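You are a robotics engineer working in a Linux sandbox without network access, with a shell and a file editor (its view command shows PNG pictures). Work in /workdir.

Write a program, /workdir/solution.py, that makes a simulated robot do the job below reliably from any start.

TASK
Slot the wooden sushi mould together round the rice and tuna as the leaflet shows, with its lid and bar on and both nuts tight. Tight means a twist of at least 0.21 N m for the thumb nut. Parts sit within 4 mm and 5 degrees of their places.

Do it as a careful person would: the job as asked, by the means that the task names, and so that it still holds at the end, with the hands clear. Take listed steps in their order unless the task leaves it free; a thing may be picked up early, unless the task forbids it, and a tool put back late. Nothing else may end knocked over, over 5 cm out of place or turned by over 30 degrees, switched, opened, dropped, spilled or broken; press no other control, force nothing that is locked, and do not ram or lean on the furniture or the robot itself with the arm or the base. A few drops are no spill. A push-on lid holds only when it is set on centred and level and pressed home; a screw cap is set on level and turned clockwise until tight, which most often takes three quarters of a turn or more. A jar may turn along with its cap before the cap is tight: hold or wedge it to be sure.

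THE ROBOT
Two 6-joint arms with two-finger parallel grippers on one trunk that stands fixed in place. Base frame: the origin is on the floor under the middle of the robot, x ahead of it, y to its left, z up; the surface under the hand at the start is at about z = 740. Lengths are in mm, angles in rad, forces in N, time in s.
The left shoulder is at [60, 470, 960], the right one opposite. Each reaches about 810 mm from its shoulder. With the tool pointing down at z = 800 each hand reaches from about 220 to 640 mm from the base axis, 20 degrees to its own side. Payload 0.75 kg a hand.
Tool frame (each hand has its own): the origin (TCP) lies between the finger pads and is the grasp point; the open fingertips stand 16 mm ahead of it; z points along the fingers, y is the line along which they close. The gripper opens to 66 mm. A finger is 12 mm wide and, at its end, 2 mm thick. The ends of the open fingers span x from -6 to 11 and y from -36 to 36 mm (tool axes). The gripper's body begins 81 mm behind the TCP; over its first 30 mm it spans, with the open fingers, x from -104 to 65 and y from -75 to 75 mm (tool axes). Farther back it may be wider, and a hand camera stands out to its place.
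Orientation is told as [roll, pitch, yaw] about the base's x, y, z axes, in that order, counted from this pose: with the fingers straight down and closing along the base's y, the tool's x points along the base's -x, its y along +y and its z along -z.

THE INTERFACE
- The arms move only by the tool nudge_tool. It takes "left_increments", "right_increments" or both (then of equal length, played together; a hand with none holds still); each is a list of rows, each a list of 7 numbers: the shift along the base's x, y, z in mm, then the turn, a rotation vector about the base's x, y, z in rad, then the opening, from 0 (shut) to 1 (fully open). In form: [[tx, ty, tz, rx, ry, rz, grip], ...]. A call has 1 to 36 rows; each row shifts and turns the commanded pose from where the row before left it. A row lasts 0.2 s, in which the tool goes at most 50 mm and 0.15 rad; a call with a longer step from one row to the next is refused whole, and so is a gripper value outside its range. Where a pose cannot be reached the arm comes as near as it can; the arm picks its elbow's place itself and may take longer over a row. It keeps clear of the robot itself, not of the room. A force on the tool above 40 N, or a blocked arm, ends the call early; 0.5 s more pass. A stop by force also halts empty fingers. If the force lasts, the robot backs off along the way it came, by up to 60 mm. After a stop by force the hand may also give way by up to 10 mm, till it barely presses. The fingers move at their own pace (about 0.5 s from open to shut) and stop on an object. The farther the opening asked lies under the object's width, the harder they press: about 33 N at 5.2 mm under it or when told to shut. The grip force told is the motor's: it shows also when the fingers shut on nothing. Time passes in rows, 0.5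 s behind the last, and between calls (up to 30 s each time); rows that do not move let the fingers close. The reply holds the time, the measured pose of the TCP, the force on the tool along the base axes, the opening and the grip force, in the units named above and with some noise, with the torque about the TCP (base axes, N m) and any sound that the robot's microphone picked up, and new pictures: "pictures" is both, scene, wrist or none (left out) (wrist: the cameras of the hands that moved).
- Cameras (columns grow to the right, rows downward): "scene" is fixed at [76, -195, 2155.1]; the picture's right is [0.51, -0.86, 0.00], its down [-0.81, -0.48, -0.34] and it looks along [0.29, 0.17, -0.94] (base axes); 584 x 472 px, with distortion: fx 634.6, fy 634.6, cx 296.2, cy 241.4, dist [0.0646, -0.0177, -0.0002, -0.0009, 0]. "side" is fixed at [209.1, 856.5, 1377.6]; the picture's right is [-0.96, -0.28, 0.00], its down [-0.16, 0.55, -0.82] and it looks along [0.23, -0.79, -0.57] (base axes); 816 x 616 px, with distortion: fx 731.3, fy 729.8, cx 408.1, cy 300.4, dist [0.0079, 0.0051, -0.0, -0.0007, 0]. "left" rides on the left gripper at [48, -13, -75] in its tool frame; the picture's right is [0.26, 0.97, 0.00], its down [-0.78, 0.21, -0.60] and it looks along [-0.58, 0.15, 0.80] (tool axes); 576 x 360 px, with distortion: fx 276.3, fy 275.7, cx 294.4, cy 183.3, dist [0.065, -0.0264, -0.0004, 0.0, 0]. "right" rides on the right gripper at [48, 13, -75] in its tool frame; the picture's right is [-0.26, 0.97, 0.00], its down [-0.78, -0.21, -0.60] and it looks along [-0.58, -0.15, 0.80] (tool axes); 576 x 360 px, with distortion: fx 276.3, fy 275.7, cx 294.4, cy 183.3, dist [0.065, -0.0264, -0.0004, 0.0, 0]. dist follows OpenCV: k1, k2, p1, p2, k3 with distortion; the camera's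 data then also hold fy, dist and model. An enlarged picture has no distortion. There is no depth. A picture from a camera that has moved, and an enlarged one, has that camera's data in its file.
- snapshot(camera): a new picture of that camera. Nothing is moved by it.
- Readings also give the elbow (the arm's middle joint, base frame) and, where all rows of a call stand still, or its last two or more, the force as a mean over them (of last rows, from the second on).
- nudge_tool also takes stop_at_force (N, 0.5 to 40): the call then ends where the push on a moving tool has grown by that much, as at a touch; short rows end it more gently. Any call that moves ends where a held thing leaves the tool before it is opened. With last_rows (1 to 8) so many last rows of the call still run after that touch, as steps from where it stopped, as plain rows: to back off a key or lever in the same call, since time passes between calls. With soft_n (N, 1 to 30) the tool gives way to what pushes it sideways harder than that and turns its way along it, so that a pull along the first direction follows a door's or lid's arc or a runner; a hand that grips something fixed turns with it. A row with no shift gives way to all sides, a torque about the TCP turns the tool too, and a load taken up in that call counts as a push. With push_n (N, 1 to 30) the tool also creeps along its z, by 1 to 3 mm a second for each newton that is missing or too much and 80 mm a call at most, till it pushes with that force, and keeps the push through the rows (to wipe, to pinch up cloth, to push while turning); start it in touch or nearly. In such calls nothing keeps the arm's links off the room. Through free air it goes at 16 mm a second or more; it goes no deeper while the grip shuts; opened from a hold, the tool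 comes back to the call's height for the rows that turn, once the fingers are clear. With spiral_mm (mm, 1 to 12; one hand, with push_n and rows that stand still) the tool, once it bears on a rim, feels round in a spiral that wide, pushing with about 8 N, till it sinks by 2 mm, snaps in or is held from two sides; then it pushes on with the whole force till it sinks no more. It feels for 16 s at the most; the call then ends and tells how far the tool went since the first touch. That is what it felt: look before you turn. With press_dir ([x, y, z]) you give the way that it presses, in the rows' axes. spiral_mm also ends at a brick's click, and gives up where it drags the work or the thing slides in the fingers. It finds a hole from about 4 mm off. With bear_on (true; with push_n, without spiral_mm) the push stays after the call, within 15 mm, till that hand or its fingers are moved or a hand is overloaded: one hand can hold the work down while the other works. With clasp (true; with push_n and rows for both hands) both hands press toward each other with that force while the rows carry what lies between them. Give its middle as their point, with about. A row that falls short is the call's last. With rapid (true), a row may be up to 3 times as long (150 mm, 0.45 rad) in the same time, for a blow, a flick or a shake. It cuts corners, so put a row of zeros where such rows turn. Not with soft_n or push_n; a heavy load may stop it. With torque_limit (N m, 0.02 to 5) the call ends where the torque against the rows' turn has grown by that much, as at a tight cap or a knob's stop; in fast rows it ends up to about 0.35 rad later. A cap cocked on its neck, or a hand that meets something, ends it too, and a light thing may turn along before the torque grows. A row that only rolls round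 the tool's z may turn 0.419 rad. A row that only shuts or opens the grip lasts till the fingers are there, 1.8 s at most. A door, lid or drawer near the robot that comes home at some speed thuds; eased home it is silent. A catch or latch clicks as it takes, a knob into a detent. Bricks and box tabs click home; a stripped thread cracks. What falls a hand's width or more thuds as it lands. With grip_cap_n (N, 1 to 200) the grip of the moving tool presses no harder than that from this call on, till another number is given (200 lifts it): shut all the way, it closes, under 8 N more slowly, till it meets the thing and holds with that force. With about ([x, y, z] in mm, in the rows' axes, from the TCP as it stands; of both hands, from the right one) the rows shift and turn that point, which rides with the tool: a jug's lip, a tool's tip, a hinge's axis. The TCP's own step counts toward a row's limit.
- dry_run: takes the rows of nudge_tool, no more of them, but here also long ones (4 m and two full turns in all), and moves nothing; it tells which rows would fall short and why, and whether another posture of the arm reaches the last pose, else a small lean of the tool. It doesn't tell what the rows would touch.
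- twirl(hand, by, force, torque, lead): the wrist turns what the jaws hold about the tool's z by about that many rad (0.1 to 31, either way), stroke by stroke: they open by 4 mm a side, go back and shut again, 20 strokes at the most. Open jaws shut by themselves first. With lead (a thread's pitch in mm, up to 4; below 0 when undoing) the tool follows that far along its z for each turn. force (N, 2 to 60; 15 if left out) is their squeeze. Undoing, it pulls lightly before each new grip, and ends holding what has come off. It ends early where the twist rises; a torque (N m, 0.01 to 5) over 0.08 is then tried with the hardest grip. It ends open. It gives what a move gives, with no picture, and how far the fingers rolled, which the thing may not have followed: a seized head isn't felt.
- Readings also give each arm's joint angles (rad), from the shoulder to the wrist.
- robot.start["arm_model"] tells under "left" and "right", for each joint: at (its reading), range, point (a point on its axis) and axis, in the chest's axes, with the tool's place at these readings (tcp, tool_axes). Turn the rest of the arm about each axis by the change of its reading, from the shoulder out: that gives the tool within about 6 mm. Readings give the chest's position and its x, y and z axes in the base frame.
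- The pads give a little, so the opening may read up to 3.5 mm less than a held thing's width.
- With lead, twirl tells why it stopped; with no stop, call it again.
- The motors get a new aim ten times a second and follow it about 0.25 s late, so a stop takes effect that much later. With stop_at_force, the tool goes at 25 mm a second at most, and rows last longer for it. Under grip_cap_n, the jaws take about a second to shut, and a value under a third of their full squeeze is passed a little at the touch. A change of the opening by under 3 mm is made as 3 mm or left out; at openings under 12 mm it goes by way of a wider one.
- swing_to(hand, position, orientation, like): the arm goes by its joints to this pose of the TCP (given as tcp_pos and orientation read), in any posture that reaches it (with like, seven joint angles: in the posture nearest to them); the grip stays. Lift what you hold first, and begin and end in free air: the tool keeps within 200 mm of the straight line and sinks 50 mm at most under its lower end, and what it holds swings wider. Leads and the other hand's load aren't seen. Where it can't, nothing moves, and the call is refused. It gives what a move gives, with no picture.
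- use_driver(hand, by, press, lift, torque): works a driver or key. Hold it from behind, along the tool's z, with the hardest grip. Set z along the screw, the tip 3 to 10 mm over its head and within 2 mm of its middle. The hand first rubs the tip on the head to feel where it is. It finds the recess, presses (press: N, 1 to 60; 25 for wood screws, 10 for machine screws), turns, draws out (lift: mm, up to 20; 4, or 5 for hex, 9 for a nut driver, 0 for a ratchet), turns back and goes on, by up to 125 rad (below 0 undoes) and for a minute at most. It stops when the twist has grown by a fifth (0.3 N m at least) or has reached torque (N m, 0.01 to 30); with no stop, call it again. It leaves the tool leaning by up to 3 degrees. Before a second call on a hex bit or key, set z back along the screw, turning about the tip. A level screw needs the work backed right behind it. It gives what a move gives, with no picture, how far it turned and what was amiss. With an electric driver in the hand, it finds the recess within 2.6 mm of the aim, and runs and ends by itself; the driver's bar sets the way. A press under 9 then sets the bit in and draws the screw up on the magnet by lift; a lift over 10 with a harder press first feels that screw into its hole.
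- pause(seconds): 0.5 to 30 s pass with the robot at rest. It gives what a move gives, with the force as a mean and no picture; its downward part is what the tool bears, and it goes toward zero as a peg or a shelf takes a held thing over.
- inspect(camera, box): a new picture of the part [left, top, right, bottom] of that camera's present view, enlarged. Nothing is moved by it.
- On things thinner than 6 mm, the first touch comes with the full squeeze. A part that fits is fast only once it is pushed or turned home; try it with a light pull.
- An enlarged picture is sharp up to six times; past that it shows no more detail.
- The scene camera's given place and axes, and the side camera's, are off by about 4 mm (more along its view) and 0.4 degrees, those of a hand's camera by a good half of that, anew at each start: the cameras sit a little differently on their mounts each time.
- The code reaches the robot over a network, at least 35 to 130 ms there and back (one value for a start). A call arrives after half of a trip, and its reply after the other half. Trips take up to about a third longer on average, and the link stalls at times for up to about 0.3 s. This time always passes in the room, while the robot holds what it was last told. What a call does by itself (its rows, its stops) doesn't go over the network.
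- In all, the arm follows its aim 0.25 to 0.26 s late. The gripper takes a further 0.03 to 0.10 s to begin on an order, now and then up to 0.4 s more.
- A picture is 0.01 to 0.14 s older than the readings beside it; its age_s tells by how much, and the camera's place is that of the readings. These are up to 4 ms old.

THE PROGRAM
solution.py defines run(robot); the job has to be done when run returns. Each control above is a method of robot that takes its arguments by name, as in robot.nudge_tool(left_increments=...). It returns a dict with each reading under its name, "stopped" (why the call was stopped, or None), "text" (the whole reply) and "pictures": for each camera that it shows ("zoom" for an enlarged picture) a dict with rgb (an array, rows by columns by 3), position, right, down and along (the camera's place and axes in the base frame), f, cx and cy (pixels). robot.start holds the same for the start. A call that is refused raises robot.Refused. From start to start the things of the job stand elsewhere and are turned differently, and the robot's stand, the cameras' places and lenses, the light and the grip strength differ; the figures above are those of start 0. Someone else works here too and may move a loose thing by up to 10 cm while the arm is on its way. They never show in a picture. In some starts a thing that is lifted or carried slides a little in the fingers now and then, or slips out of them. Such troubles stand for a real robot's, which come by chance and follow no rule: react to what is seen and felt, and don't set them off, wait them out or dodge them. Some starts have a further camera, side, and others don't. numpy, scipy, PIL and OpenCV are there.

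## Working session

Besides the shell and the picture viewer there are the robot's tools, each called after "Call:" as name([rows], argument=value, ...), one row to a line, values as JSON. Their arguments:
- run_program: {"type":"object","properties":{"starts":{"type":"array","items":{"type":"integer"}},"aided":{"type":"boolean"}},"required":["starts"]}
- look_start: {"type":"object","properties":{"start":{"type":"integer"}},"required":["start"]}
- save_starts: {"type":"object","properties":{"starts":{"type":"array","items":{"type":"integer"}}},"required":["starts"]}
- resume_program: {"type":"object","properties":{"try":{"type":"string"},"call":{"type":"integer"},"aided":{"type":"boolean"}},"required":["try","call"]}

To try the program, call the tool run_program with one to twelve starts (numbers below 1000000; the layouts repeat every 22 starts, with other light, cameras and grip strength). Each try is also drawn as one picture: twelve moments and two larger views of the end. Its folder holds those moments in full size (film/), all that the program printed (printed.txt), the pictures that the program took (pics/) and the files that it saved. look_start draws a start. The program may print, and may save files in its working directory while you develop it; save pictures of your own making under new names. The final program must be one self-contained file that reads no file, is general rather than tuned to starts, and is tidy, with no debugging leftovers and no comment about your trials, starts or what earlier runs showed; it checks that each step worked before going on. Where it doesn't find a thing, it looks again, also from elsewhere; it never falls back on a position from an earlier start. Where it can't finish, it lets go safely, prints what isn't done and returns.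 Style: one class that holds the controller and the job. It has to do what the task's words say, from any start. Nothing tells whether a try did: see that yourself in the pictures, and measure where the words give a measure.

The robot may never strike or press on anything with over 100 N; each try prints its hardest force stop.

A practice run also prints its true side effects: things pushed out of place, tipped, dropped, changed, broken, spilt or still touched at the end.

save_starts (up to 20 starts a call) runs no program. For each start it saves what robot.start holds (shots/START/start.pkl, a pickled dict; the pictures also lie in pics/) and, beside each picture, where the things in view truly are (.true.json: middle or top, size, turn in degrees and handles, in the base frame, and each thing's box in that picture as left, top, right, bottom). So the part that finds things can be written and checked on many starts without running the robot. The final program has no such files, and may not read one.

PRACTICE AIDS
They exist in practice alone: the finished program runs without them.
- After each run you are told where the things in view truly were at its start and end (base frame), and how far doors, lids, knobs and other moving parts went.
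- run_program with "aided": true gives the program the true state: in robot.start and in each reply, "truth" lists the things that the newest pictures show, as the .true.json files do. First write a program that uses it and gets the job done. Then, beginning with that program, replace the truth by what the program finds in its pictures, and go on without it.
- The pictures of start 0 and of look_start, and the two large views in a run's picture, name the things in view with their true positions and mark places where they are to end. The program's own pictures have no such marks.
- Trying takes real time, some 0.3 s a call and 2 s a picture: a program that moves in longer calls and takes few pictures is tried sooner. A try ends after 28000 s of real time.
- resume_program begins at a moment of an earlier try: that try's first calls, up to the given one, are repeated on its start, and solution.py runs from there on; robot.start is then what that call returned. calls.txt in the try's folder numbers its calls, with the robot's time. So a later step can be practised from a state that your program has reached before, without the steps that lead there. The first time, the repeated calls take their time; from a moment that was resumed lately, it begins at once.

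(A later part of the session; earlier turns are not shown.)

```bash
cd /workdir; cat dev/src/d_estimate.py dev/src/d_search.py
```

```text
# ------------------------------------------------------------------ the controller and the job

class MouldBuilder:
    """Assembles the sushi mould.

    One Kalman filter holds the poses of all parts and cameras and the errors of the arms' joints.
    Every picture corrects it through the parts' edges, and every move is planned from it.
    """

    def __init__(self, robot):
        self.robot, self.reply = robot, robot.start
        self.random = np.random.default_rng(0)
        self.state, self.doubt = np.zeros(0), np.zeros((0, 0))
        self.lost = [self.add_node(kind, None, np.eye(4), spread(0, 0), model=MODELS[kind], seat=None, done=False,
                                   failures=0)
                     for kind in LOOKS for _ in range(max(1, sum(seat.kind == kind for seat in SEATS)))]
        self.parts, self.clips, (self.board, self.base) = [], [], self.lost[:2]
        self.calibrated, self.tries = False, collections.Counter()
        self.board.rest, self.base.rest = pose(turn=-Z * np.pi / 2), pose(turn=Z * np.pi / 2)
        self.left, self.right = self.arms = [self.add_arm(name) for name in ('left', 'right')]
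        self.scene = self.add_camera('scene', None, spread((3, 3, 6), 0.3))

    # -------------------------------------------------------------- what is known

    def add_unknowns(self, doubt):
        slot = slice(len(self.state), len(self.state) + len(doubt))
        self.state, self.doubt = np.r_[self.state, np.zeros(len(doubt))], np.pad(self.doubt, (0, len(doubt)))
        self.doubt[slot, slot] = doubt
        return slot

    def add_node(self, name, parent, rest, doubt, **more):
        return Record(slot=self.add_unknowns(doubt), name=name, parent=parent, rest=rest, chain=None, **more)

    def add_camera(self, name, arm, doubt):
        lens = make_view(self.robot.start['pictures'][name])
        lens.image = lens.rgb = None
        return self.add_node(name, arm, inverse(arm.reading) @ lens.frame if arm else lens.frame, doubt, lens=lens)

    def add_arm(self, name):
        model = self.reply['arm_model'][name]
        home, points, axes, limits = (np.array(model[key])[JOINTS] for key in ('at', 'point', 'axis', 'range'))
        shoulder = points[1]
        stand = self.add_node('stand', None, pose(shoulder + self.reply['chest position']), spread(4, 0.4))
        arm = self.add_node(name, stand, np.eye(4), WANDER, side=np.sign(shoulder[1]), grip=1.0, held=None, grasp=None)
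        tool = pose(model['tcp'] - shoulder, Rotation.from_matrix(np.transpose(model['tool_axes'])).as_matrix())
        arm.chain = Record(home=home, points=points - shoulder, axes=unit(axes), limits=limits, tool=tool)
        arm.bias = self.add_unknowns(np.diag([0.02, 0.02, 0.02, 0.05, 0.05, 0.04]) ** 2)
        self.read(arm)
        arm.shoulder = stand.rest[:3, 3]
        arm.trim, arm.way = -SAG, np.ones(6)
        self.lose_track(arm)
        arm.camera = self.add_camera(name, arm, spread(2.2, 0.25))
        return arm

    def read(self, arm):
        """Takes over the arm's readings from the last reply."""
        turn = Rotation.from_euler('xyz', self.reply[arm.name + '_orientation']).as_matrix()
        arm.reading, arm.gap = pose(self.reply[arm.name + '_tcp_pos'], turn @ DOWN), self.reply[arm.name + '_finger_gap']
        arm.angles = solve(arm.chain, inverse(arm.parent.rest) @ arm.reading,
                           np.array(self.reply[arm.name + '_joint angles'])[JOINTS])

    def locate(self, node):
        """A node's pose, and how it steps (in its own axes) with each unknown."""
        if node is None:
            return np.eye(4), np.zeros((6, len(self.state)))
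        frame, steps = self.locate(node.parent)
        if node.chain:
            tool, jacobian, _ = forward(node.chain, node.angles + self.state[node.bias])
            frame, steps = frame @ tool, carried(tool) @ steps
            steps[:, node.bias] += jacobian
        own = moved(node.rest, self.state[node.slot])
        steps = carried(own) @ steps
        steps[:, node.slot] += np.eye(6)
        return frame @ own, steps

    def where(self, node):
        return self.locate(node)[0]

    def relation(self, one, two):
        """The second node's pose in the frame of the first, and its steps."""
        (first, first_steps), (second, second_steps) = self.locate(one), self.locate(two)
        frame = inverse(first) @ second
        return frame, second_steps - carried(frame) @ first_steps

    def loosen(self, node, doubt):
        self.doubt[node.slot, node.slot] += doubt

    def jolt(self, share=1.0):
        """Allows for the base's sliding on the table, and its parts' shifting, while something is worked into it."""
        self.loosen(self.base, JOLTED * share)
        for part in self.parts:
            self.loosen(part, SETTLED / 100 * share * part.done)

    def attach(self, part, parent):
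        """From now on the part moves with this parent."""
        change = np.eye(len(self.state))
        part.rest, change[part.slot] = self.relation(parent, part)
        part.parent, self.state[part.slot] = parent, 0
        self.doubt = change @ self.doubt @ change.T

    def place(self, part, parent, frame, doubt):
        """Forgets where the part was, and takes it to have this pose on this parent."""
        part.parent, part.rest, self.state[part.slot] = parent, frame, 0
        self.doubt[part.slot] = self.doubt[:, part.slot] = 0
        self.loosen(part, doubt)

    def relations(self, camera, parts):
        frames, steps = zip(*(self.relation(camera, part) for part in parts))
        return frames, np.concatenate(steps)

    def correct(self, camera, parts, fit, doubt):
        """Takes fitted poses into the filter; doubt is what the fit started from."""
        steps, before = self.relations(camera, parts)[1], self.state
        gain = self.doubt @ steps.T @ np.linalg.inv(doubt)
        for _ in range(3):
            miss = np.concatenate([offset(*pair) for pair in zip(self.relations(camera, parts)[0], fit.frames)])
            self.state = before + gain @ (miss + steps @ (self.state - before))
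        doubt = self.doubt + gain @ (fit.doubt - doubt) @ gain.T
        self.doubt = (doubt + doubt.T) / 2

    # -------------------------------------------------------------- looking

    def arm_solids(self, arm, angles=None, jaws=None):
        """The fingers, the hand's body, the forearm and the upper arm as (solid, pose), now or at these readings."""
        stand = self.where(arm.parent)
        tool, _, places = forward(arm.chain, (arm.angles if angles is None else angles) + self.state[arm.bias])
        hand, places = stand @ moved(tool, self.state[arm.slot]), apply(stand, places)
        solids = [(jaws or fingers(round(arm.gap)), hand), (HAND_BODY, hand)]
        for start, end in (places[[2, 4]], places[[1, 2]]):
            along = unit(end - start)
            side = unit(np.cross(along, Z) + 1e-6 * Y)
            solids.append((LINK, pose(start, np.c_[np.cross(side, along), side, along])))
        return solids

    def blockers(self, camera):
        """What may hide an edge from this camera: (owner, solid, inverse pose, margin)."""
        found = [(part, part.model, self.where(part), -0.2) for part in self.parts if part is not self.board]
        for arm in self.arms:
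            solids = self.arm_solids(arm)
            found += [(arm, *solids[0], 1.2)] if arm is camera.parent else [(arm, *each, 4.0) for each in solids]
        return [(owner, model, inverse(frame), margin) for owner, model, frame, margin in found]

    def in_view(self, view, camera, part, edges, blockers):
        """Which of these points of the part lie in the picture, with nothing in front of them."""
        points, frame = apply(self.where(part), edges[:, :3]), self.where(camera)
        shown, points = in_picture(view, apply(inverse(frame), points)), points + 2 * unit(frame[:3, 3] - points)
        for owner, model, back, margin in blockers:
            if owner is not part:
                shown[shown] = ~hides(model, apply(back, frame[:3, 3]), apply(back, points[shown]), margin)
        return shown

    def visible_edges(self, view, camera, part, blockers):
        """The part's edges that this picture should show, some pixels apart."""
        frame = self.relation(camera, part)[0]
        edges = outline(part.model, inverse(frame)[:3, 3])
        edges = edges[self.in_view(view, camera, part, edges, blockers)]
        ends = [project(view, apply(frame, edges[:, :3] + reach * edges[:, 3:6])) for reach in (0, SPACING)]
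        return edges[np.diff(np.cumsum(norm(ends[1] - ends[0])) // 5, prepend=0) > 0]

    def whole_edges(self, view, camera, part):
        """The visible edges of a part and of all that is fitted to it, as if they were one solid's."""
        blockers = self.blockers(camera)
        found = self.visible_edges(view, camera, part, blockers)
        for each in self.parts:
            if each.parent is part and each.done:
                edges, frame = self.visible_edges(view, camera, each, blockers), self.relation(part, each)[0]
                found = np.r_[found, np.c_[apply(frame, edges[:, :3]), edges[:, 3:6] @ frame[:3, :3].T,
                                           edges[:, 6] + found[:, 6].max(initial=0) + 1, edges[:, 7] + 0.3]]
        return found

    def match(self, view, camera, parts, edges):
        """Fits these parts together; takes in those that the picture bears out, and returns them."""
        while parts:
            frames, steps = self.relations(camera, parts)
            doubt = steps @ self.doubt @ steps.T + block_diag(*[spread(0.1, 0.05)] * len(parts))
            fit = fit_edges(view, frames, edges, doubt, self.random)
            self.note(view, camera, parts, frames, edges, fit)
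            # The base and what is on it stand or fall together.
            mould = np.array([len(each) * (self.base in (part, part.parent)) for part, each in zip(parts, edges)])
            good = (fit.support > 0.45) | [part is self.base for part in parts]
            good &= (mould == 0) | (fit.support @ mould > 0.43 * mould.sum())
            if good.all():
                self.correct(camera, parts, fit, doubt)
                break
            parts, edges = (list(itertools.compress(each, good)) for each in (parts, edges))
        return parts

    def examine(self, view, camera, parts):
        """Fits all of these parts that show well enough; returns those found, and those missed."""
        blockers = self.blockers(camera)
        edges = [self.visible_edges(view, camera, part, blockers) for part in parts]
        shown = [len(each) >= 15 for each in edges]
        parts, edges = (list(itertools.compress(each, shown)) for each in (parts, edges))
        found = self.match(view, camera, parts, edges)
        return found, [part for part in parts if part not in found]

    def find_fingertips(self, arm, view):
        """Learns how the camera sits on the open hand."""
        tips = self.add_node('fingertips', arm, np.eye(4), spread(0.05, 0.01), model=fingers(FULL_GAP))
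        edges = self.visible_edges(view, arm.camera, tips, [])
        return self.match(view, arm.camera, [tips], [edges[edges[:, 2] > -15]])

    def note(self, *a):
        pass

    def log(self, *a):
        pass

    def film(self, *a):
        pass

    def photograph(self, camera, points=None):
        """A new picture, enlarged round these points."""
        lens = camera.lens
        middle, half = lens.size / 2, lens.size / 2
        if points is not None:
            pixels = project(lens, apply(inverse(self.where(camera)), points)).clip(0, lens.size)
            half = half * np.clip((np.ptp(pixels, axis=0) / lens.size).max() + 0.03, 1 / 6, 1)
            middle = ((pixels.min(0) + pixels.max(0)) / 2).clip(half, lens.size - half)
        box = [int(each) for each in (*(middle - half), *(middle + half))]
        return make_view(self.robot.inspect(camera=camera.name, box=box)['pictures']['zoom'])

    def corners(self, parts, margin=0):
        return np.concatenate([apply(self.where(part), part.model.box + margin * SIGNS) for part in parts])

    def reconsider(self, view, camera, part, doubt):
        """Whether the picture shows the part; it is taken to have shifted, within this doubt, if that fits clearly better."""
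        edges = [self.whole_edges(view, camera, part)]
        if len(edges[0]) < 15:
            return False
        frames, steps = self.relations(camera, [part])
        known = steps @ self.doubt @ steps.T + spread(0.1, 0.05)
        stayed, shifted = (fit_edges(view, frames, edges, known + doubt * share, self.random) for share in (0.01, 1))
        self.note(view, camera, [part], frames, edges, stayed)
        self.note(view, camera, [part], frames, edges, shifted)
        if shifted.support[0] < max(0.5, stayed.support[0] + 0.15) or len(edges[0]) < 30:
            if part.parent is not camera.parent or camera is self.scene:
                self.match(view, camera, [part], edges)
            return stayed.support[0] > 0.45
        self.loosen(part, doubt)
        self.correct(camera, [part], shifted, known + doubt)
        self.loosen(part, doubt / 30)
        return True

    def look(self, camera, points=None):
        """Corrects all parts by a new picture; returns those that it should show and doesn't."""
        return self.examine(self.photograph(camera, points), camera, self.parts)[1]

    def sight(self, camera, part, doubt, points=None):
        """Corrects all parts by a new picture; tells whether it shows this one, which may have shifted."""
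        view = self.photograph(camera, points)
        self.examine(view, camera, [each for each in self.parts if part not in (each, each.parent)])
        return self.reconsider(view, camera, part, doubt)

    # -------------------------------------------------------------- searching

    def free_pixels(self, view, camera):
        """The pixels that show the table or the board, for all that is known."""
        frame, pixels = self.where(camera), np.dstack(np.meshgrid(*(np.arange(2, size, 4) for size in view.size)))
        rays = np.dstack([(pixels - view.centre) / view.f, np.ones(pixels.shape[:2])]).reshape(-1, 3) @ frame[:3, :3].T
        points = frame[:3, 3] + rays * (TABLE + 1 - frame[2, 3]) / rays[:, 2:].clip(max=-0.01)
        solids = [(model, back, margin + 1) for owner, model, back, margin in self.blockers(camera)
                  if owner.parent not in self.lost] + [(DECK, np.eye(4), 0)]
        solids += [(DESK, inverse(lifted(self.where(self.board), -15)), 0)] if self.board in self.parts else []
        hidden = np.any([hides(model, apply(back, frame[:3, 3]), apply(back, points), margin)
                         for model, back, margin in solids], 0)
        return cv2.resize(1 - hidden.reshape(pixels.shape[:2]).astype(np.float32), tuple(view.size))

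    def restings(self, part, frame):
        """The poses on the board, with their doubts, in which a part may come to rest from about this level one."""
        frame, found = inverse(self.where(self.board)) @ frame, []
        points, middle = apply(frame, part.model.points), apply(frame, part.model.middle)
        levers, bottom = np.c_[np.ones(len(points)), (points - middle)[:, :2]], points[:, 2].min()
        under = [(each.model, self.relation(self.board, each)[0]) for each in self.parts
                 if part not in (each, each.parent) and each.parent not in self.arms]
        for shift in 8 * np.array([0 * X, X, -X, Y, -Y]):
            floor = np.max([tops(*each, points + shift) for each in under], 0) - (points[:, 2] - bottom)
            height, *slope = linprog([1, 0, 0], -levers, -floor, bounds=[(None, None), (-0.8, 0.8), (-0.8, 0.8)]).x
            step = np.r_[shift[:2] / 2, height - bottom, np.arctan([slope[1], -slope[0]]), 0]
            if all(abs(step[2] - other[2]) > 3 or norm(step[3:] - other[3:]) > 0.12 for other in found):
                found.append(step)
                rest = pose(middle) @ pose(step[:3], step[3:]) @ pose(-middle) @ frame
                lean, across = 0.25 * norm(step[3:]) + 0.08 * bool(lie(frame)), carried(pose(-middle) @ rest)
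                yield rest, across @ spread((5, 5, 0.5 + 15 * lean), np.degrees(lean) + np.array([0.5, 0.5, 4])) @ across.T

    def candidates(self, view, camera, part):
        """Level poses in which the picture's colours may show the part, likeliest first, each with a score."""
        look, frame, found = LOOKS[part.name], self.where(camera), []
        pixels = likeness(view, frame, self.free_pixels(view, camera), look.colour)
        for quarters in look.lies:
            length, width, height = part.model.size[[0, 2, 1] if quarters % 2 else [0, 1, 2]]
            cells = from_above(view, frame, pixels, (height if quarters else look.top) + 5 * (part is not self.board))
            found += [(score * (0.8 if quarters else 1), level(part.model, (x, y, TABLE), turn, quarters))
                      for score, x, y, turn in blots(cells, length, width, part.name == 'nut' and not quarters)]
        found.sort(key=lambda each: -each[0])
        self.log('  candidates', part.name, [(round(float(s), 2), f[:2, 3].round().tolist(), lie(f)) for s, f in found[:4]])
        return [(score, frame) for score, frame in found[:6] if score > max(0.14, 0.5 * found[0][0])]

    def guesses(self, view, camera, part):
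        """Where a lost part may be, as (score, parent, pose, doubt): where its colour shows, or under its last place."""
        last, places = self.where(part), self.candidates(view, camera, part)
        if part.parent:
            middle = apply(last, part.model.middle) * (1, 1, 0) + TABLE * Z
            places += [(0.15, level(part.model, middle, heading(last[:, 0]), quarters)) for quarters in LOOKS[part.name].lies]
        loaded = any(each.parent is part for each in self.parts)
        for score, frame in places:
            if part in (self.board, self.base) and frame[:3, 0] @ last[:3, 0] < 0:
                frame = frame @ pose(turn=Z * np.pi)
            if part is self.board:
                yield score, None, frame, spread((20, 20, 2), (0.2, 0.2, 3))
                continue
            for rest, doubt in self.restings(part, frame):
                yield score, self.board, rest, doubt + 16 * NUDGED * loaded

    def search(self, view, camera, part):
        """Looks for a lost part in the picture, and checks the likely places in enlarged ones."""
        before, trials, near = (part.parent, self.relation(part.parent, part)[0], spread(0, 0)), [], None
        for score, *guess in list(self.guesses(view, camera, part)):
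            self.place(part, *guess)
            frame = self.where(part)
            if not in_picture(view, apply(inverse(self.where(camera)) @ frame, part.model.middle)):
                continue
            if near is None or norm(frame[:3, 3] - near) > 30:
                near, close = frame[:3, 3], self.photograph(camera, self.corners([part], 30))
            edges = [self.whole_edges(close, camera, part)]
            whole = outline(part.model, self.relation(part, camera)[0][:3, 3])
            shown = self.in_view(close, camera, part, whole, self.blockers(camera)).mean()
            self.log('  trial', score, shown, frame[:3, 3], frame[:3, 2].round(2).tolist())
            if len(edges[0]) >= 20 and shown > (0.4 if camera is self.scene else 0.85):
                frames, steps = self.relations(camera, [part])
                doubt = steps @ self.doubt @ steps.T
                fit = fit_edges(close, frames, edges, doubt, self.random)
                self.note(close, camera, [part], frames, edges, fit)
                trials += [(fit.support[0] + score / 3 - 0.04 * bool(lie(frame)), guess, fit, doubt)] * int(fit.support[0] > 0.54)
                if fit.support[0] > 0.68 and not lie(frame):
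                    break
        if not trials:
            self.place(part, *before)
            return
        _, guess, fit, doubt = max(trials, key=lambda trial: trial[0])
        self.place(part, *guess)
        self.correct(camera, [part], fit, doubt)
        self.log('FOUND', part.name, camera.name, apply(self.where(part), part.model.middle), 'support', fit.support[0], 'up', self.where(part)[:3, 2].round(2).tolist())
        self.lost.remove(part)
        self.parts = sorted([*self.parts, part], key=rank)

    def lose(self, part):
        self.log('LOST', part.name)
        self.attach(part, self.board)
        self.parts.remove(part)
        part.seat, part.done = None, False
        self.lost = sorted([*self.lost, part], key=rank)

    def search_all(self, camera, points=None):
        """Corrects the known parts by a new picture, and looks in it for the lost ones."""
        view = self.photograph(camera, points)
        self.examine(view, camera, [part for part in self.parts if part.parent not in self.lost])
        for part in list(self.lost):
            if part is self.board or self.board in self.parts:
                self.search(view, camera, part)
```

```bash
cd /workdir; cat dev/src/e_motion.py dev/src/g_job.py
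```

```text
    # -------------------------------------------------------------- moving

    def other(self, arm):
        return self.right if arm is self.left else self.left

    def aim(self, arm, hand, near=None):
        """The joint readings at which the hand truly has this pose."""
        local = inverse(self.where(arm.parent)) @ hand @ inverse(moved(arm.rest, self.state[arm.slot]))
        return solve(arm.chain, local, near) - self.state[arm.bias]

    def take(self, reply):
        """Takes in a move's reply; the farther a hand has gone, the less is known of its place."""
        self.reply = reply
        for arm in self.arms:
            before = arm.reading
            self.read(arm)
            gone = norm(offset(before, arm.reading) * np.repeat((1, 150), 3))
            kept = np.exp(-(gone + 15 * (gone > 0.3)) / 400)
            self.state[arm.slot] *= kept
            self.doubt[arm.slot] *= kept
            self.doubt[:, arm.slot] *= kept
            self.loosen(arm, (1 - kept ** 2) * WANDER)

    def row(self, arm, frame):
        """The row that takes the commanded pose on to this one. The robot rounds rows to 0.1 mm and 0.01 degree."""
        shift, turn = (frame - arm.sent)[:3, 3].round(1), np.radians(np.degrees(rotvec(frame @ inverse(arm.sent))).round(2))
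        arm.sent = pose(arm.sent[:3, 3] + shift, (pose(turn=turn) @ arm.sent)[:3, :3])
        return [*shift.tolist(), *turn.tolist(), arm.grip]

    def send(self, commands, **options):
        """Plays joint commands, given for each arm that moves, as rows. False if they were cut short."""
        rows = {arm: [] for arm in commands}
        for angles in zip(*commands.values()):
            ends = [forward(arm.chain, each)[0] for arm, each in zip(commands, angles)]
            steps = [offset(arm.sent, end) for arm, end in zip(commands, ends)]
            count = int(max(max(norm(step[:3]) / 46, norm(step[3:]) / 0.14) for step in steps)) + 1
            for arm, start, step in zip(commands, [arm.sent for arm in commands], steps):
                rows[arm] += [self.row(arm, moved(start, step * (index + 1) / count)) for index in range(count)]
        for first in range(0, len(rows[arm]), 36):
            self.take(self.robot.nudge_tool(**options, **{
                arm.name + '_increments': each[first:first + 36] for arm, each in rows.items()}))
            if self.reply['stopped'] or 'out of reach' in self.reply['text']:
                for arm in commands:
                    self.lose_track(arm)
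                return False
        return True

    def lose_track(self, arm):
        """After a call that ends by itself, the commanded pose is known only to be near the measured one."""
        arm.target = arm.stuck = arm.angles
        arm.sent, arm.anchored = forward(arm.chain, arm.angles)[0], False

    def anchor(self, arm):
        """In free air, sets the commanded pose to what it is taken to be."""
        frame = arm.parent.rest @ arm.sent
        self.take(self.robot.swing_to(
            hand=arm.name, position=frame[:3, 3].tolist(), like=np.insert(arm.angles, 2, 0).tolist(),
            orientation=Rotation.from_matrix(frame[:3, :3] @ DOWN).as_euler('xyz').tolist()))
        arm.anchored = True

    def commands(self, arm, path):
        """The commands that take the joints along the path in spite of their sag and friction."""
        commands = []
        for angles in path:
            ahead = (angles - arm.stuck) * arm.way
            back = ahead < -0.002
            arm.way, arm.stuck = np.where(back, -arm.way, arm.way), np.where(back | (ahead > 0), angles, arm.stuck)
            commands.append(angles + arm.trim + arm.way * FRICTION)
            commands[-1][2] = max(commands[-1][2], LEAST_BEND)
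        arm.target = path[-1]
        return commands

    def learn(self, arm, most):
        """Puts the joints' miss of their aim down to the arm's sag, up to so many rad."""
        miss = (arm.target - arm.angles).clip(-most, most)
        arm.trim = (arm.trim + miss - 0.55 * miss.clip(-0.004, 0.004)).clip(-0.1, 0.1)

    def follow(self, arm, path, learn=0.03, **options):
        """Takes the joints along a path; False if the arm was stopped."""
        done = self.send({arm: self.commands(arm, path)}, **options)
        self.learn(arm, learn * done)
        if arm.held and not self.holding(arm):
            raise Setback(f'the {arm.held.name} has slipped from the fingers')
        return done

    def line(self, arm, start, end, pace):
        """Joint angles from one set to another, with the hand's height changing evenly; pace is in mm a row."""
        first, last = (forward(arm.chain, angles)[0] for angles in (start, end))
        swing = np.abs(end - start) @ (0.6, 0.4, 0.4, 0.6, 0.5, 0.6)
        count = int(max(norm(last[:3, 3] - first[:3, 3]), 300 * swing) / pace) + 1
        path = []
        for share in np.arange(1, count) / count:
            angles = start + share * (end - start)
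            frame = forward(arm.chain, angles)[0]
            frame[2, 3] = first[2, 3] + share * (last[2, 3] - first[2, 3])
            path.append(solve(arm.chain, within_reach(frame), angles))
        return [*path, end]

    def go(self, arm, hand, pace=6.0, learn=0.03):
        """Moves the hand straight on to a true pose nearby."""
        start, end = (forward(arm.chain, angles)[0]
                      for angles in (arm.target, self.aim(arm, self.reachable(arm, hand), arm.target)))
        step = offset(start, end)
        count, path = int(max(norm(step[:3]), 150 * norm(step[3:])) / pace) + 1, [arm.target]
        for share in np.arange(1, count + 1) / count:
            path.append(solve(arm.chain, moved(start, share * step), path[-1]))
        return self.follow(arm, path[1:], learn)

    def glide(self, arm, hand, lead, learn=0.03):
        """Comes to a pose from a little way off, slowly and with every joint sliding, which lands best."""
        end = self.aim(arm, hand, arm.angles)
        run = end - self.aim(arm, self.reachable(arm, pose(lead) @ hand), end)
        way = np.where(np.abs(run) > 0.002, np.sign(run), (1, 1, 1, -1, 1, 1))
        start = end - way * np.maximum(np.abs(run), RUN_UP)
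        path = self.line(arm, arm.target, start, 10.0)
        count = max(10, round(norm(lead) / 3))
        return self.follow(arm, [*path, start, *np.linspace(start, end, count + 1)[1:]], learn)

    def wiggle(self, arm, hand, radius):
        """Circles the hand level round a pose, which works a part past the edges that it rests on."""
        turns = np.arange(1, 21) * np.pi / 4
        radii = radius * np.minimum(turns / np.pi, (turns[-1] - turns) / np.pi).clip(max=1)
        return self.follow(arm, [self.aim(arm, pose(each * np.array([np.cos(turn), np.sin(turn), 0])) @ hand, arm.target)
                                 for each, turn in zip(radii, turns)], learn=0)

    def reachable(self, arm, hand):
        """The pose, drawn toward the shoulder if it lies beyond the arm's reach."""
        stand = self.where(arm.parent)
        return stand @ within_reach(inverse(stand) @ hand)

    def obstacles(self, *but):
        """All that the arms must keep clear of, as (solid, pose)."""
        found = [(DECK, np.eye(4))] + [(part.model, self.where(part)) for part in self.parts if part not in but]
        return found + [(DESK, self.where(self.board))] if self.board in self.parts else found

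    def room(self, arm, angles, jaws, obstacles, load=()):
        """The arm's least clearance at these readings, with its load given as (solid, pose in the hand)."""
        solids = self.arm_solids(arm, angles, jaws)[:3]
        solids += [(model, solids[0][1] @ frame) for model, frame in load]
        return min(separation(model, other, back @ frame) - 4 * (model in (HAND_BODY, LINK))
                   for model, back in [(model, inverse(frame)) for model, frame in solids] for other, frame in obstacles)

    def travel(self, arm, hand):
        """Takes the hand to a pose in free air, over whatever is in the way."""
        start, hand = self.where(arm), self.reachable(arm, hand)
        obstacles = self.obstacles(arm.held) + self.arm_solids(self.other(arm))
        load = [(arm.held.model, self.relation(arm, arm.held)[0])] if arm.held else []
        end, pace, routes = self.aim(arm, hand), 25 if arm.held else 32, []
        for rise in range(0, 181, 30):
            height = max(start[2, 3], hand[2, 3]) + rise
            up, over = (self.aim(arm, self.reachable(arm, lifted(frame, height - frame[2, 3])), near)
                        for frame, near in ((start, arm.angles), (hand, end)))
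            across = self.line(arm, up, over, pace)
            room = min(self.room(arm, angles, None, obstacles, load) for angles in [up, *across])
            routes.append((room, self.line(arm, arm.target, up, pace) + across + self.line(arm, over, end, pace / 2)))
            if room > 18 or height > 1030:
                break
        room, path = max(routes, key=lambda route: route[0])
        self.log('travel', arm.name, hand[:3, 3], 'room', round(room), 'rise', rise)
        if not self.follow(arm, path):
            raise Setback(f'the {arm.name} arm was stopped on its way')
        if not arm.anchored:
            self.anchor(arm)

    def set_grip(self, arm, gap, squeeze=200):
        arm.grip = float(np.clip(gap / FULL_GAP, 0, 1))
        self.take(self.robot.nudge_tool(grip_cap_n=squeeze, **{
            arm.name + '_increments': [self.row(arm, arm.sent)] * (2 if gap else 8)}))

    def view_pose(self, arm, target, azimuth, elevation, distance):
        """The hand's pose from which its camera sees the target just over the fingertips."""
        sight = -pose(turn=Z * azimuth)[:3, :3] @ (np.cos(elevation), 0, np.sin(elevation))
        ray = arm.camera.rest[:3, :3] @ unit(Z - 0.2 * Y)
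        turn = Rotation.align_vectors([sight, unit(np.cross(Z, sight))], [ray, Y], weights=[100, 1])[0].as_matrix()
        return pose(target - sight * distance - turn @ arm.camera.rest[:3, 3], turn)

    def stand_by(self, arm, hand):
        """Takes the open hand to this pose, unless it is there."""
        if norm(offset(self.where(arm), self.reachable(arm, hand)) * np.repeat((1, 150), 3)) > 30:
            arm.grip = 1.0
            self.travel(arm, hand)

    def park(self, arm):
        """Takes the hand back over the robot's deck, out of the scene camera's view of the table."""
        self.stand_by(arm, pinch((70, 190 * arm.side, 1010), -arm.side * np.pi / 2, 0))

    def park_both(self):
        for arm in sorted(self.arms, key=lambda each: each.side * self.where(each)[1, 3]):
            self.park(arm)

    def watch(self, arm):
        """Takes the hand to where its camera sees the other hand work at the mould."""
        self.stand_by(arm, self.view_pose(arm, apply(self.where(self.base), 60 * Z), arm.side, 0.6, 400))

    # -------------------------------------------------------------- the nuts

    def round_nut(self, arm, nut, roll, rise=0.0):
        """The hand's pose round a nut on its stud, with the wrist rolled so far clockwise from its middle."""
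        hand = self.where(self.base) @ pinch(nut.seat.step.goal[:3, 3] + Z * (FINGERTIP[2] + 0.5 + rise), 0, 0)
        return hand @ pose(turn=Z * (roll - self.clockwise(arm)[5] * self.aim(arm, hand)[5]))

    def clockwise(self, arm):
        """The change of the joints that rolls the hand clockwise by one rad."""
        return np.eye(6)[5] * np.sign(forward(arm.chain, arm.angles)[1][5, 5])

    def roll(self, arm, by, **options):
        path = arm.target + np.outer(np.linspace(0, by, int(abs(by) / 0.135) + 2)[1:], self.clockwise(arm))
        return self.follow(arm, list(path), 0, **options)

    def grip_nut(self, arm, nut, roll, squeeze):
        """Centres the fingers on the nut, so that they do not push the mould, and shuts them."""
        for attempt in range(6):
            hand = self.round_nut(arm, nut, roll)
            miss = np.abs((self.where(arm) - hand)[:3, 3])
            self.log('  centre', miss)
            if (miss < np.array([0.7, 0.7, 1.5]) * (1 + attempt / 4)).all():
                break
            self.glide(arm, hand, 15 * Z, learn=0.008)
        self.set_grip(arm, 0, squeeze)
        if not 26 < arm.gap < 32:
            raise Setback('the fingers do not hold the nut')

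    def twist(self, arm):
        return abs(np.dot(self.reply[arm.name + '_moment'], arm.reading[:3, 2]))

    def bears_twist(self, arm):
        """Twists the gripped nut on in small steps; True as soon as it stands a tight nut's twist."""
        for _ in range(14):
            self.follow(arm, [arm.target + 0.014 * self.clockwise(arm)] * 3, 0)
            twists = [self.twist(arm)]
            while np.mean(twists) > TIGHT and len(twists) < 3:
                self.take(self.robot.pause(seconds=0.5))
                twists.append(self.twist(arm))
            self.log('    twist', np.round(twists, 2).tolist(), round(arm.angles[5], 3))
            if np.mean(twists) > TIGHT:
                return True
        return False

    def screw_tight(self, nut):
        """Turns a nut down in strokes until it resists, and then tries its twist with the hardest grip."""
        arm = min(self.arms, key=lambda each: self.strain(each, self.round_nut(each, nut, 0), 100))
        gap, resists = HOLDS['nut'].width + OPENING, 0
        self.watch(self.other(arm))
        self.set_grip(arm, gap)
        self.travel(arm, self.round_nut(arm, nut, -STROKE, 35))
        self.look(arm.camera)
        for stroke in range(24):
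            if resists:
                self.grip_nut(arm, nut, 0.2 * resists - STROKE, 200)
                if self.bears_twist(arm):
                    break
                resists -= 1
                self.set_grip(arm, gap)
                self.roll(arm, -0.4)
                continue
            self.grip_nut(arm, nut, -STROKE, 22)
            resists = 0 if self.roll(arm, 2 * STROKE, torque_limit=0.15) else 3
            self.log('STROKE', stroke, resists, round(arm.angles[5], 2), arm.gap, self.twist(arm), self.reply[arm.name + '_contact_force'])
            self.set_grip(arm, gap)
            if resists:
                self.go(arm, lifted(self.where(arm), 40))
                self.travel(arm, self.round_nut(arm, nut, 0.2 * resists - STROKE, 35))
                self.jolt()
                self.check_base(arm)
                self.look(arm.camera)
            else:
                self.roll(arm, -2 * STROKE)
        else:
            raise Setback('the nut does not get tight')
        self.set_grip(arm, gap)
        self.go(arm, lifted(self.where(arm), 45))
        self.set_grip(arm, FULL_GAP)
        nut.seat.goal = lifted(nut.seat.step.goal, -THREAD)
        self.place(nut, self.base, lifted(nut.seat.goal, THREAD / 3), spread((0.3, 0.3, THREAD / 2), 0.3))
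        self.jolt()
        self.check_base(arm)
        found = self.inspect_work(arm, nut)
        self.log('TIGHT', found, self.relation(self.base, nut)[0][:3, 3])

    # -------------------------------------------------------------- taking stock

    def tour(self, arm, stops):
        """Looks at the table through the hand's camera, from so many places."""
        places = [(450, 0, 2.2), (520, 300, 2.9), (380, 280, 1.0), (300, 0, 1.6), (600, 120, 2.6), (620, 450, 3.1),
                  (450, 480, 3.1), (280, 400, 2.4), (270, 180, 1.2)]
        for x, y, azimuth in places[stops]:
            self.stand_by(arm, self.view_pose(arm, np.array([x, y * arm.side, TABLE + 20]), arm.side * azimuth, 1.0, 360))
            yield
        self.park(arm)

    def survey(self):
        """Checks where the parts are with the arms out of the way, and searches for those that are not."""
        self.park_both()
        top = [part for part in map(self.occupant, SEATS) if part and part.done][-1:]
        for part in [part for part in self.parts if part is not self.board and (not part.done or part in top)]:
            if part.parent not in self.lost and not self.sight(
                    self.scene, part, SETTLED if part.seat else NUDGED, self.corners([part], 60)):
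                self.lose(part)
        for _ in range(2):
            if self.lost:
                self.search_all(self.scene, np.array([[x, y, TABLE] for x in (190, 740) for y in (-600, 600)]))
        if self.board in self.lost:
            raise Setback('the board is not to be seen')

    def calibrate(self):
        """Learns each arm's errors from how the parts look through its camera."""
        for arm in self.arms:
            self.find_fingertips(arm, self.photograph(arm.camera))
            for _ in self.tour(arm, slice(3)):
                self.look(arm.camera)
            self.log(arm.name, self.state[arm.bias] * 57.3, 'doubt', np.sqrt(np.diag(self.doubt)[arm.bias]) * 57.3)
        self.clips = [(part.model, self.where(part)) for part in self.parts if 'wall' in part.name]
        self.calibrated = True

    def find_all(self):
        """Sees to it that the place of every part is known, looking from elsewhere if need be."""
        self.survey()
        if not self.calibrated:
            self.calibrate()
        for arm in self.arms:
            for _ in self.tour(arm, slice(None)) if self.lost else ():
                self.search_all(arm.camera)
                if not self.lost:
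                    break

    def look_closely(self, part):
        """Finds a part anew from near by, which tells on which side it lies."""
        middle = apply(self.where(part), part.model.middle)
        arm = min(self.arms, key=lambda each: norm(middle - each.shoulder))
        self.watch(self.other(arm))
        self.stand_by(arm, self.view_pose(arm, middle, heading(arm.shoulder - middle), 1.0, 230 + part.model.size[0] / 2))
        self.lose(part)
        self.search_all(arm.camera)
        if part in self.lost:
            raise Setback(f'the {part.name} is not where it was')

    def free_hands(self):
        """Puts down what a hand holds, notes what has slipped from it, and lifts the hands clear."""
        for arm in self.arms:
            part = arm.held
            if part and self.holding(arm):
                self.go(arm, lifted(self.where(arm), 30), pace=4)
                self.put_aside(arm, self.next_seat())
            elif part:
                arm.held, part.model = None, MODELS[part.name]
                if part.seat and np.abs(self.astray(part, part.seat)[:, :2]).max() < 15:
                    self.place(part, self.base, part.seat.goal, SETTLED / 4)
                else:
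                    self.lose(part)
        for arm in self.arms:
            if self.where(arm)[2, 3] < TABLE + 180:
                self.set_grip(arm, min(arm.gap + RELEASE, FULL_GAP))
                self.go(arm, lifted(self.where(arm), 60))

    # -------------------------------------------------------------- the job

    def occupant(self, seat):
        return next((part for part in self.parts if part.seat and part.seat.step is seat), None)

    def next_seat(self):
        return next((seat for seat in SEATS if not (self.occupant(seat) and self.occupant(seat).done)), None)

    def install(self, seat):
        """Takes the nearest part that suits the seat into it, or to where it can be taken better."""
        place = (self.where(self.base) @ seat.goal)[:3, 3]
        loose = [part for part in self.parts if part.name == seat.kind and not part.seat]
        if not loose:
            raise Setback(f'the {seat.kind} is not to be found')
        part = min(loose, key=lambda each: norm(self.where(each)[:3, 3] - place) + 300 * each.failures)
        if lie(self.where(part)):
            self.look_closely(part)
        plan = self.plan(part, seat)
        part.failures += 1
        if not plan:
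            self.shove(part)
            return
        arm, grasp = plan
        self.watch(self.other(arm))
        self.pick(arm, part, grasp)
        part.failures = 0
        self.deliver(self.hand_over(arm, seat) if grasp.quarters else arm, seat)

    def finish(self, part, tries):
        """Makes a part that is in its seat fast; one that sits badly counts as loose again."""
        if part.name == 'nut':
            self.screw_tight(part)
        elif part.name == 'bar':
            self.press_home(part)
        elif 'wall' in part.name:
            for wall in [part, *(each for each in self.parts if 'wall' in each.name and each.done)]:
                self.press_home(wall)
        miss = np.abs(self.astray(part, part.seat)).max(0)
        part.done = miss[:2].max() < part.seat.slack + min(0.2 * tries, 1) and miss[2] < 3.5
        self.log('FINISH', part.name, part.done, miss)
        if not part.done and part.name != 'nut':
            part.seat = None

    def assemble(self):
        """Goes through the steps that are left."""
        if self.base in self.lost:
            raise Setback('the base is not to be found')
        for _ in range(4):
            if not any(part.seat for part in self.parts) and not self.base_is_ready():
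                self.slide_base()
        self.mark('ready')
        while seat := self.next_seat():
            self.tries[seat] += 1
            if self.tries[seat] > 2 * PATIENCE:
                raise Setback(f'the {seat.kind} will not sit right')
            if self.occupant(seat):
                self.finish(self.occupant(seat), self.tries[seat] - 2)
                self.mark(f'seat{SEATS.index(seat)}')
            else:
                self.install(seat)

    def mark(self, *a):
        pass

    def work(self):
        """Does the job; after a setback it frees its hands, takes stock and goes on."""
        for arm in self.arms:
            self.anchor(arm)
        setbacks = collections.Counter()
        while max(setbacks.values(), default=0) < PATIENCE:
            try:
                self.free_hands()
                self.find_all()
                self.assemble()
                break
            except (Setback, self.robot.Refused, ValueError) as setback:
                print(f'Setback: {setback}.')
                self.log('SETBACK', setback)
                self.mark('setback%d' % sum(setbacks.values()))
                setbacks[self.next_seat()] += 1
        for _ in range(3):
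            with contextlib.suppress(Setback, self.robot.Refused):
                self.free_hands()
                self.park_both()
                break
        left = SEATS[SEATS.index(self.next_seat()):] if self.next_seat() else []
        print(f'Not done: {", ".join(seat.kind for seat in left)}.' if left else 'The mould is together and both nuts are tight.')


def run(robot):
    MouldBuilder(robot).work()
```

```bash
cd /workdir; sed -n 1,270p dev/src/f_handle.py
```

```text
    # -------------------------------------------------------------- choosing a grasp

    def strain(self, arm, hand, grace=0):
        """A cost for how far the arm must stretch or fold to have its hand at this pose."""
        away = norm(apply(hand, WRIST) - arm.shoulder)
        return np.inf if away > STRETCH + grace else (max(away - 520, 300 - away, 0) / 30) ** 2

    def feasible(self, arm, hand, gap, obstacles, margin=1.5, blunt=4.5):
        """Whether the joints allow this pose with some play, and the arm touches nothing there."""
        angles, (least, most) = self.aim(arm, hand), arm.chain.limits.T
        return ((np.minimum(angles - least, most - angles) > (0.2, 0.05, 0.3, 0.3, 0.2, 0.25)).all() and angles[4] > 0.3
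                and self.room(arm, angles, fingers(gap, blunt), obstacles) > margin)

    def fittings(self, arm, hold, seat):
        """The seat in each of the turns in which a part that is held so could go into it, with a cost."""
        if abs(hold[0, 3]) > 50 or seat.kind == 'nut' and hold[2, 2] > -0.997:
            return []
        goals = [seat.goal @ pose(turn=Z * spin) for spin in spins(seat.kind)]
        base = self.where(self.base)
        costs = [self.strain(arm, lifted(base @ goal @ hold, seat.hover + 10)) for goal in goals]
        return [(cost, Record(**{**vars(seat), 'on': self.base, 'goal': goal, 'step': seat}))
                for cost, goal in zip(costs, goals) if cost < np.inf]

    def drop(self, seat, hold):
        """From how high a part that is held so must be let go, for the fingertips to stay above the seat's floor."""
        return max(seat.floor - apply(seat.goal @ hold, fingers(12).probes)[:, 2].min(), 0)

    def fits_in(self, arm, part, seat, hold, width, margin=1.5):
        """Whether the hand has room to let go of the part, which it holds across this width, at this seat."""
        hand = self.where(seat.on) @ lifted(seat.goal, self.drop(seat, hold)) @ hold
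        return self.feasible(arm, hand, width + RELEASE, self.obstacles(part), margin)

    def takes(self, arm, hand, width, others, opening=OPENING):
        """Whether the fingers can shut on a part of this width with the hand at this pose, among these other things."""
        return self.strain(arm, hand) < np.inf and all(
            self.feasible(arm, hand, gap, others, blunt=2.0) for gap in (width + opening, width))

    def plan(self, part, seat):
        """The arm and grasp that take the part to its seat, or failing that, nearer to it; None if none does.

        After grasps that have failed, the choice is partly by chance.
        """
        frame, others, options = self.where(part), self.obstacles(part), []
        for arm, quarters in itertools.product(self.arms, {0, lie(frame)}):
            for grasp in grasps(part.name, quarters):
                cost = grasp.cost + self.strain(arm, frame @ grasp.askew) + part.failures * self.random.random()
                if cost < np.inf:
                    goals = [(2 * DETOUR, None)] if quarters else [(DETOUR, None), *self.fittings(arm, grasp.square, seat)]
                    options += [(cost + more, arm, grasp, goal) for more, goal in goals]
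        takes = functools.lru_cache(maxsize=None)(lambda arm, grasp: self.takes(arm, frame @ grasp.askew, grasp.width, others))
        for cost, arm, grasp, goal in sorted(options, key=lambda option: option[0]):
            if takes(arm, grasp) and (
                    self.fits_in(arm, part, goal, grasp.square, grasp.width) if goal else
                    self.meeting(arm, part, grasp.square, grasp.width, seat) if grasp.quarters else
                    abs(grasp.pitch) < 0.8 or self.free_spot(arm, part, grasp.square, grasp, seat)):
                self.log('PLAN', part.name, arm.name, 'cost', round(cost, 1), 'direct' if goal is not None else 'DETOUR', grasp.square[:3, 3], 'pitch', round(grasp.pitch, 2), 'roll', grasp.roll, 'lie', grasp.quarters)
                return arm, grasp
        return None

    def meeting(self, giver, part, hold, width, seat):
        """An upright grasp for the other hand, and the part's pose in the air for it to take over; or None."""
        taker, obstacles = self.other(giver), self.obstacles(part)
        giving = [(fingers(width + OPENING), hold), (fingers(width), hold), (HAND_BODY, hold)]
        options = [(grasp.cost + DETOUR * (not self.fittings(taker, grasp.square, seat)), grasp)
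                   for grasp in grasps(part.name) if not grasp.roll and abs(grasp.pitch) < 0.8]
        clear = (grasp for _, grasp in sorted(options, key=lambda option: option[0]) if all(
            separation(model, other, inverse(grasp.square) @ frame) > (25 if HAND_BODY in (model, other) else 6)
            for model in (fingers(grasp.width + OPENING), HAND_BODY) for other, frame in giving))
        for grasp in itertools.islice(clear, 4):
            ways = np.array([hold[:3, 2] - grasp.square[:3, 2], hold[:3, 2] + grasp.square[:3, 2] + 0.01 * X])
            turn = Rotation.align_vectors([-Y * giver.side, -Z], unit(ways))[0].as_matrix()
            for scatter in np.linspace(0, 1, 25):
                step = scatter * self.random.standard_normal(6) * (40, 40, 20, 0.4, 0.4, 0.4)
                frame = pose((360, 0, 960) + step[:3], step[3:]) @ pose(turn=turn) @ pose(-grasp.square[:3, 3])
                if all(self.strain(arm, hand) < 1 and self.feasible(arm, hand, 50, obstacles, 20) for arm, hand in (
                        (giver, frame @ hold), (taker, frame @ grasp.square), (taker, frame @ grasp.square @ pose(-90 * Z)))):
                    return grasp, frame
        return None

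    def skim(self, place):
        """The place for the fingertips just over the board or the table here."""
        ring = place + 7 * np.c_[np.cos(spins('nut')), np.sin(spins('nut')), np.zeros(16)]
        board = self.where(self.board)
        return place * (1, 1, 0) + Z * (max(tops(self.board.model, board, ring).max(), board[2, 3]) + 3)

    def shifted(self, part, shift):
        """Where the part comes to rest, and the doubt of that, if it is pushed by this much."""
        frame = pose(shift) @ self.where(part)
        return next(self.restings(part, level(part.model, apply(frame, part.model.middle), heading(frame[:, 0]), lie(frame))))

    def shoves(self, part):
        """Ways to push a part through its middle to where it can be taken: an arm, its hand's poses, and the shift."""
        frame, model, others = self.where(part), part.model, self.obstacles(part)
        # A part that leans on the board's edge slides up on to it.
        walls = self.obstacles(part, self.board) if np.abs(frame[2, :3]).max() < 0.995 else others
        plain = [grasp for grasp in grasps(part.name, lie(frame)) if not grasp.roll and abs(grasp.pitch) < 0.7]
        plain = self.random.permutation(plain)[:16]
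        for length, turn in itertools.product((35, 55, 75), self.random.permutation(72) * np.pi / 36):
            way = pose(turn=Z * turn)[:3, 0]
            along = np.abs(way @ frame[:3, :3])
            face = np.argmax(along / model.size)
            if along[face] < 0.88 and part.name != 'nut' or any(
                    separation(model, other, inverse(pose(way * length * share) @ frame) @ place) < -1.5
                    for share in (0.3, 1) for other, place in walls):
                continue
            end = self.where(self.board) @ self.shifted(part, way * length)[0]
            if not any(self.strain(arm, end @ grasp.askew) < 5 and self.takes(arm, end @ grasp.askew, grasp.width, others, OPENING + 6)
                       for grasp in plain for arm in self.arms):
                continue
            rear = apply(frame, model.middle) - way * model.size[face] / along[face] / 2
            for pitch, spin, arm, run in itertools.product((0, 0.3, -0.3, 0.6, -0.6), spins('nut')[::4], self.arms, (12, 20, 30)):
                def hand(gone):
                    return pinch(self.skim(rear + way * (gone - run)), turn + spin, pitch) @ pose(-FINGERTIP)

                if all(self.strain(arm, hand(gone)) < 5 and self.feasible(arm, hand(gone), 0, near, margin, 2.0)
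                       for gone, near, margin in ((0, others, 1.5), (0, [(model, frame)], 5), (length + 8, others, 1.5))):
                    yield arm, [hand(gone) for gone in np.arange(0, length + 9, 2.5)], way * length

    def shove(self, part):
        """Pushes a part that no hand can take to where one can."""
        arm, hands, shift = next(self.shoves(part), (None,) * 3)
        if arm is None or part.parent is not self.board:
            raise Setback(f'no hand can take the {part.name}')
        self.log('SHOVE', part.name, arm.name, hands[0][:3, 3], hands[0][:3, 2], shift)
        back = inverse(self.where(part))
        self.watch(self.other(arm))
        self.close_in(arm, part, back @ hands[0], 0)
        self.follow(arm, [self.aim(arm, self.where(part) @ back @ hand, arm.target) for hand in hands], 0.005)
        self.go(arm, pose(8 * Z - 8 * unit(shift)) @ self.where(arm), pace=4)
        self.go(arm, lifted(self.where(arm), 60))
        self.place(part, self.board, *self.shifted(part, shift))
        self.set_grip(arm, FULL_GAP)
        self.find_again(arm, part, 4 * NUDGED)

    # -------------------------------------------------------------- taking and setting down

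    def find_again(self, arm, part, doubt=NUDGED):
        """Makes sure through the hand's camera that a part is about where it is taken to be."""
        if not self.sight(arm.camera, part, doubt):
            self.lose(part)
            self.search_all(arm.camera)
            raise Setback(f'the {part.name} is not where it was')

    def close_in(self, arm, part, hold, gap, back=Z):
        """Brings the open fingers round a part, looking on the way; hold is the hand's pose in the part's frame."""
        def hand(away=0):
            return pose(back * away) @ self.where(part) @ hold

        self.set_grip(arm, FULL_GAP)
        self.travel(arm, hand(90))
        self.find_again(arm, part)
        if self.strain(arm, hand(), 6) == np.inf or not self.feasible(arm, hand(), gap, self.obstacles(), -1):
            raise Setback(f'the {part.name} has to be taken another way')
        self.set_grip(arm, gap)
        self.go(arm, hand(50), pace=12)
        self.glide(arm, hand(25), 25 * back)
        self.find_again(arm, part)
        for attempt in range(6):
            self.glide(arm, hand(), 25 * back, learn=0.006)
            self.find_again(arm, part)
            miss = np.abs((self.where(arm) - hand())[:3, 3])
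            self.log('  close_in', (self.where(arm) - hand())[:3, 3])
            if (miss < np.array([1.5, 1.5, 0.8]) * (1 + attempt / 4)).all():
                return
            if attempt and miss[2] > 5:
                break
        raise Setback(f'the fingers do not get round the {part.name}')

    def slide_doubt(self, arm):
        across = carried(self.relation(arm, arm.held)[0])
        return across @ SLID @ across.T

    def holding(self, arm):
        return arm.gap > arm.grasp.width - 6

    def check_hold(self, arm, around=None):
        """Makes sure that the part is still in the fingers, and looks whether it has slid there; False if unseen.

        Given points to look at, the other hand's camera looks too.
        """
        part = arm.held
        if not self.holding(arm):
            raise Setback(f'the {part.name} is not in the fingers')
        seen = [self.sight(arm.camera, part, self.slide_doubt(arm))]
        if around is not None:
            seen.append(self.sight(self.other(arm).camera, part, self.slide_doubt(arm), around))
        self.log('  hold', seen, arm.gap, offset(np.eye(4), pose(turn=DOWN) @ self.relation(part, arm)[0]) * np.repeat((1, 57.3), 3))
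        return any(seen)

    def grip(self, arm, part, grasp, back=Z):
        """Shuts the fingers on a part, coming from this side."""
        self.close_in(arm, part, grasp.askew, grasp.width + OPENING, back)
        self.set_grip(arm, 0, HOLDS[part.name].squeeze)
        if not -6 < arm.gap - grasp.width < 4:
            raise Setback(f'the fingers have missed the {part.name}')
        arm.held, arm.grasp, part.seat = part, grasp, None
        part.model = part.model if grasp.quarters else SQUEEZED.get(part.name, part.model)
        self.attach(part, arm)
        # The fingers bring the part into their middle and square it.
        line = part.rest[:3, :3] @ grasp.square[:3, 1]
        square = Rotation.align_vectors([Y], [line])[0].as_matrix()
        part.rest = pose(FINGERTIP, square) @ pose(-FINGERTIP) @ part.rest
        part.rest[1, 3] -= apply(part.rest, grasp.square[:3, 3])[1]
        across = carried(part.rest)
        self.loosen(part, across @ spread(0.6, (0.8, 0.8, 0.5)) @ across.T * (1 + 30 * abs(grasp.roll)) ** 2)

    def pick(self, arm, part, grasp):
        self.grip(arm, part, grasp)
        self.go(arm, lifted(self.where(arm), 35), pace=5)
        self.check_hold(arm)
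        self.look(arm.camera)

    def hand_over(self, giver, seat):
        """Has the other hand take a part that had fallen over by its top, and returns that hand."""
        part, taker, hold = giver.held, self.other(giver), self.relation(giver.held, giver)[0]
        grasp, frame = self.meeting(giver, part, hold, giver.grasp.width, seat) or (None, None)
        if not grasp:
            raise Setback(f'the other hand cannot take the {part.name}')
        self.log('HANDOVER', grasp.square[:3, 3], round(grasp.pitch, 2), (frame @ hold)[:3, 2:].T, (frame @ grasp.square)[:3, 2:].T)
        self.park(taker)
        self.travel(giver, frame @ hold)
        self.loosen(part, self.slide_doubt(giver) / 50)
        self.check_hold(giver)
        try:
            self.grip(taker, part, grasp, -(frame @ grasp.square)[:3, 2])
        finally:
            self.film(part)
            free, width = (giver, giver.grasp.width) if taker.held else (taker, grasp.width)
            free.held = None
            self.set_grip(free, width + OPENING)
            self.go(free, self.where(free) @ pose(-70 * Z), pace=5)
        self.check_hold(taker)
        self.park(giver)
        self.watch(giver)
        return taker

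    def inspect_work(self, arm, part):
        """Looks at a part that was just let go through both hands' cameras; True if one of them finds it."""
        return any([self.sight(self.other(arm).camera, part, SETTLED, self.corners([part], 35)),
                    self.sight(arm.camera, part, SETTLED)])

    def carrying(self, arm, seat, rise=0.0):
        """The hand's pose at which the part that it holds is this high over the seat."""
        return self.where(seat.on) @ lifted(seat.goal, rise) @ self.relation(arm.held, arm)[0]

    def astray(self, part, seat, rise=0.0):
        """How far each corner of the part is from its place, along the axes of what it is to sit on."""
        return apply(self.relation(seat.on, part)[0], part.model.box) - apply(lifted(seat.goal, rise), part.model.box)

    def align(self, arm, seat):
        """Holds the part right over its seat."""
        part, lead = arm.held, self.where(seat.on)[:3, :3] @ seat.lead
        for attempt in range(12):
            if not self.glide(arm, self.carrying(arm, seat, seat.hover), lead, learn=0.008 if attempt else 0.02):
                raise Setback(f'the {part.name} has met something over its place')
            limit = seat.fit * (1 + attempt / 8)
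            first = np.abs(self.astray(part, seat, seat.hover)).max(0)
            if attempt % 4 == 0 or first[:2].max() < limit:
                self.check_hold(arm, self.corners([part], 35))
                miss = np.abs(self.astray(part, seat, seat.hover)).max(0)
                self.log('  align', attempt, first, miss)
                if miss[:2].max() < limit and miss[2] < 3:
                    return

    def lower(self, arm, seat, bottom):
        """Lowers the part from its hover in short steps, and wiggles it where it is held up."""
        def lag():
            miss = self.astray(arm.held, seat, rise)
            self.log('  lower', round(rise), miss.mean(0), np.abs(miss).max(0), self.reply[arm.name + '_contact_force'])
```

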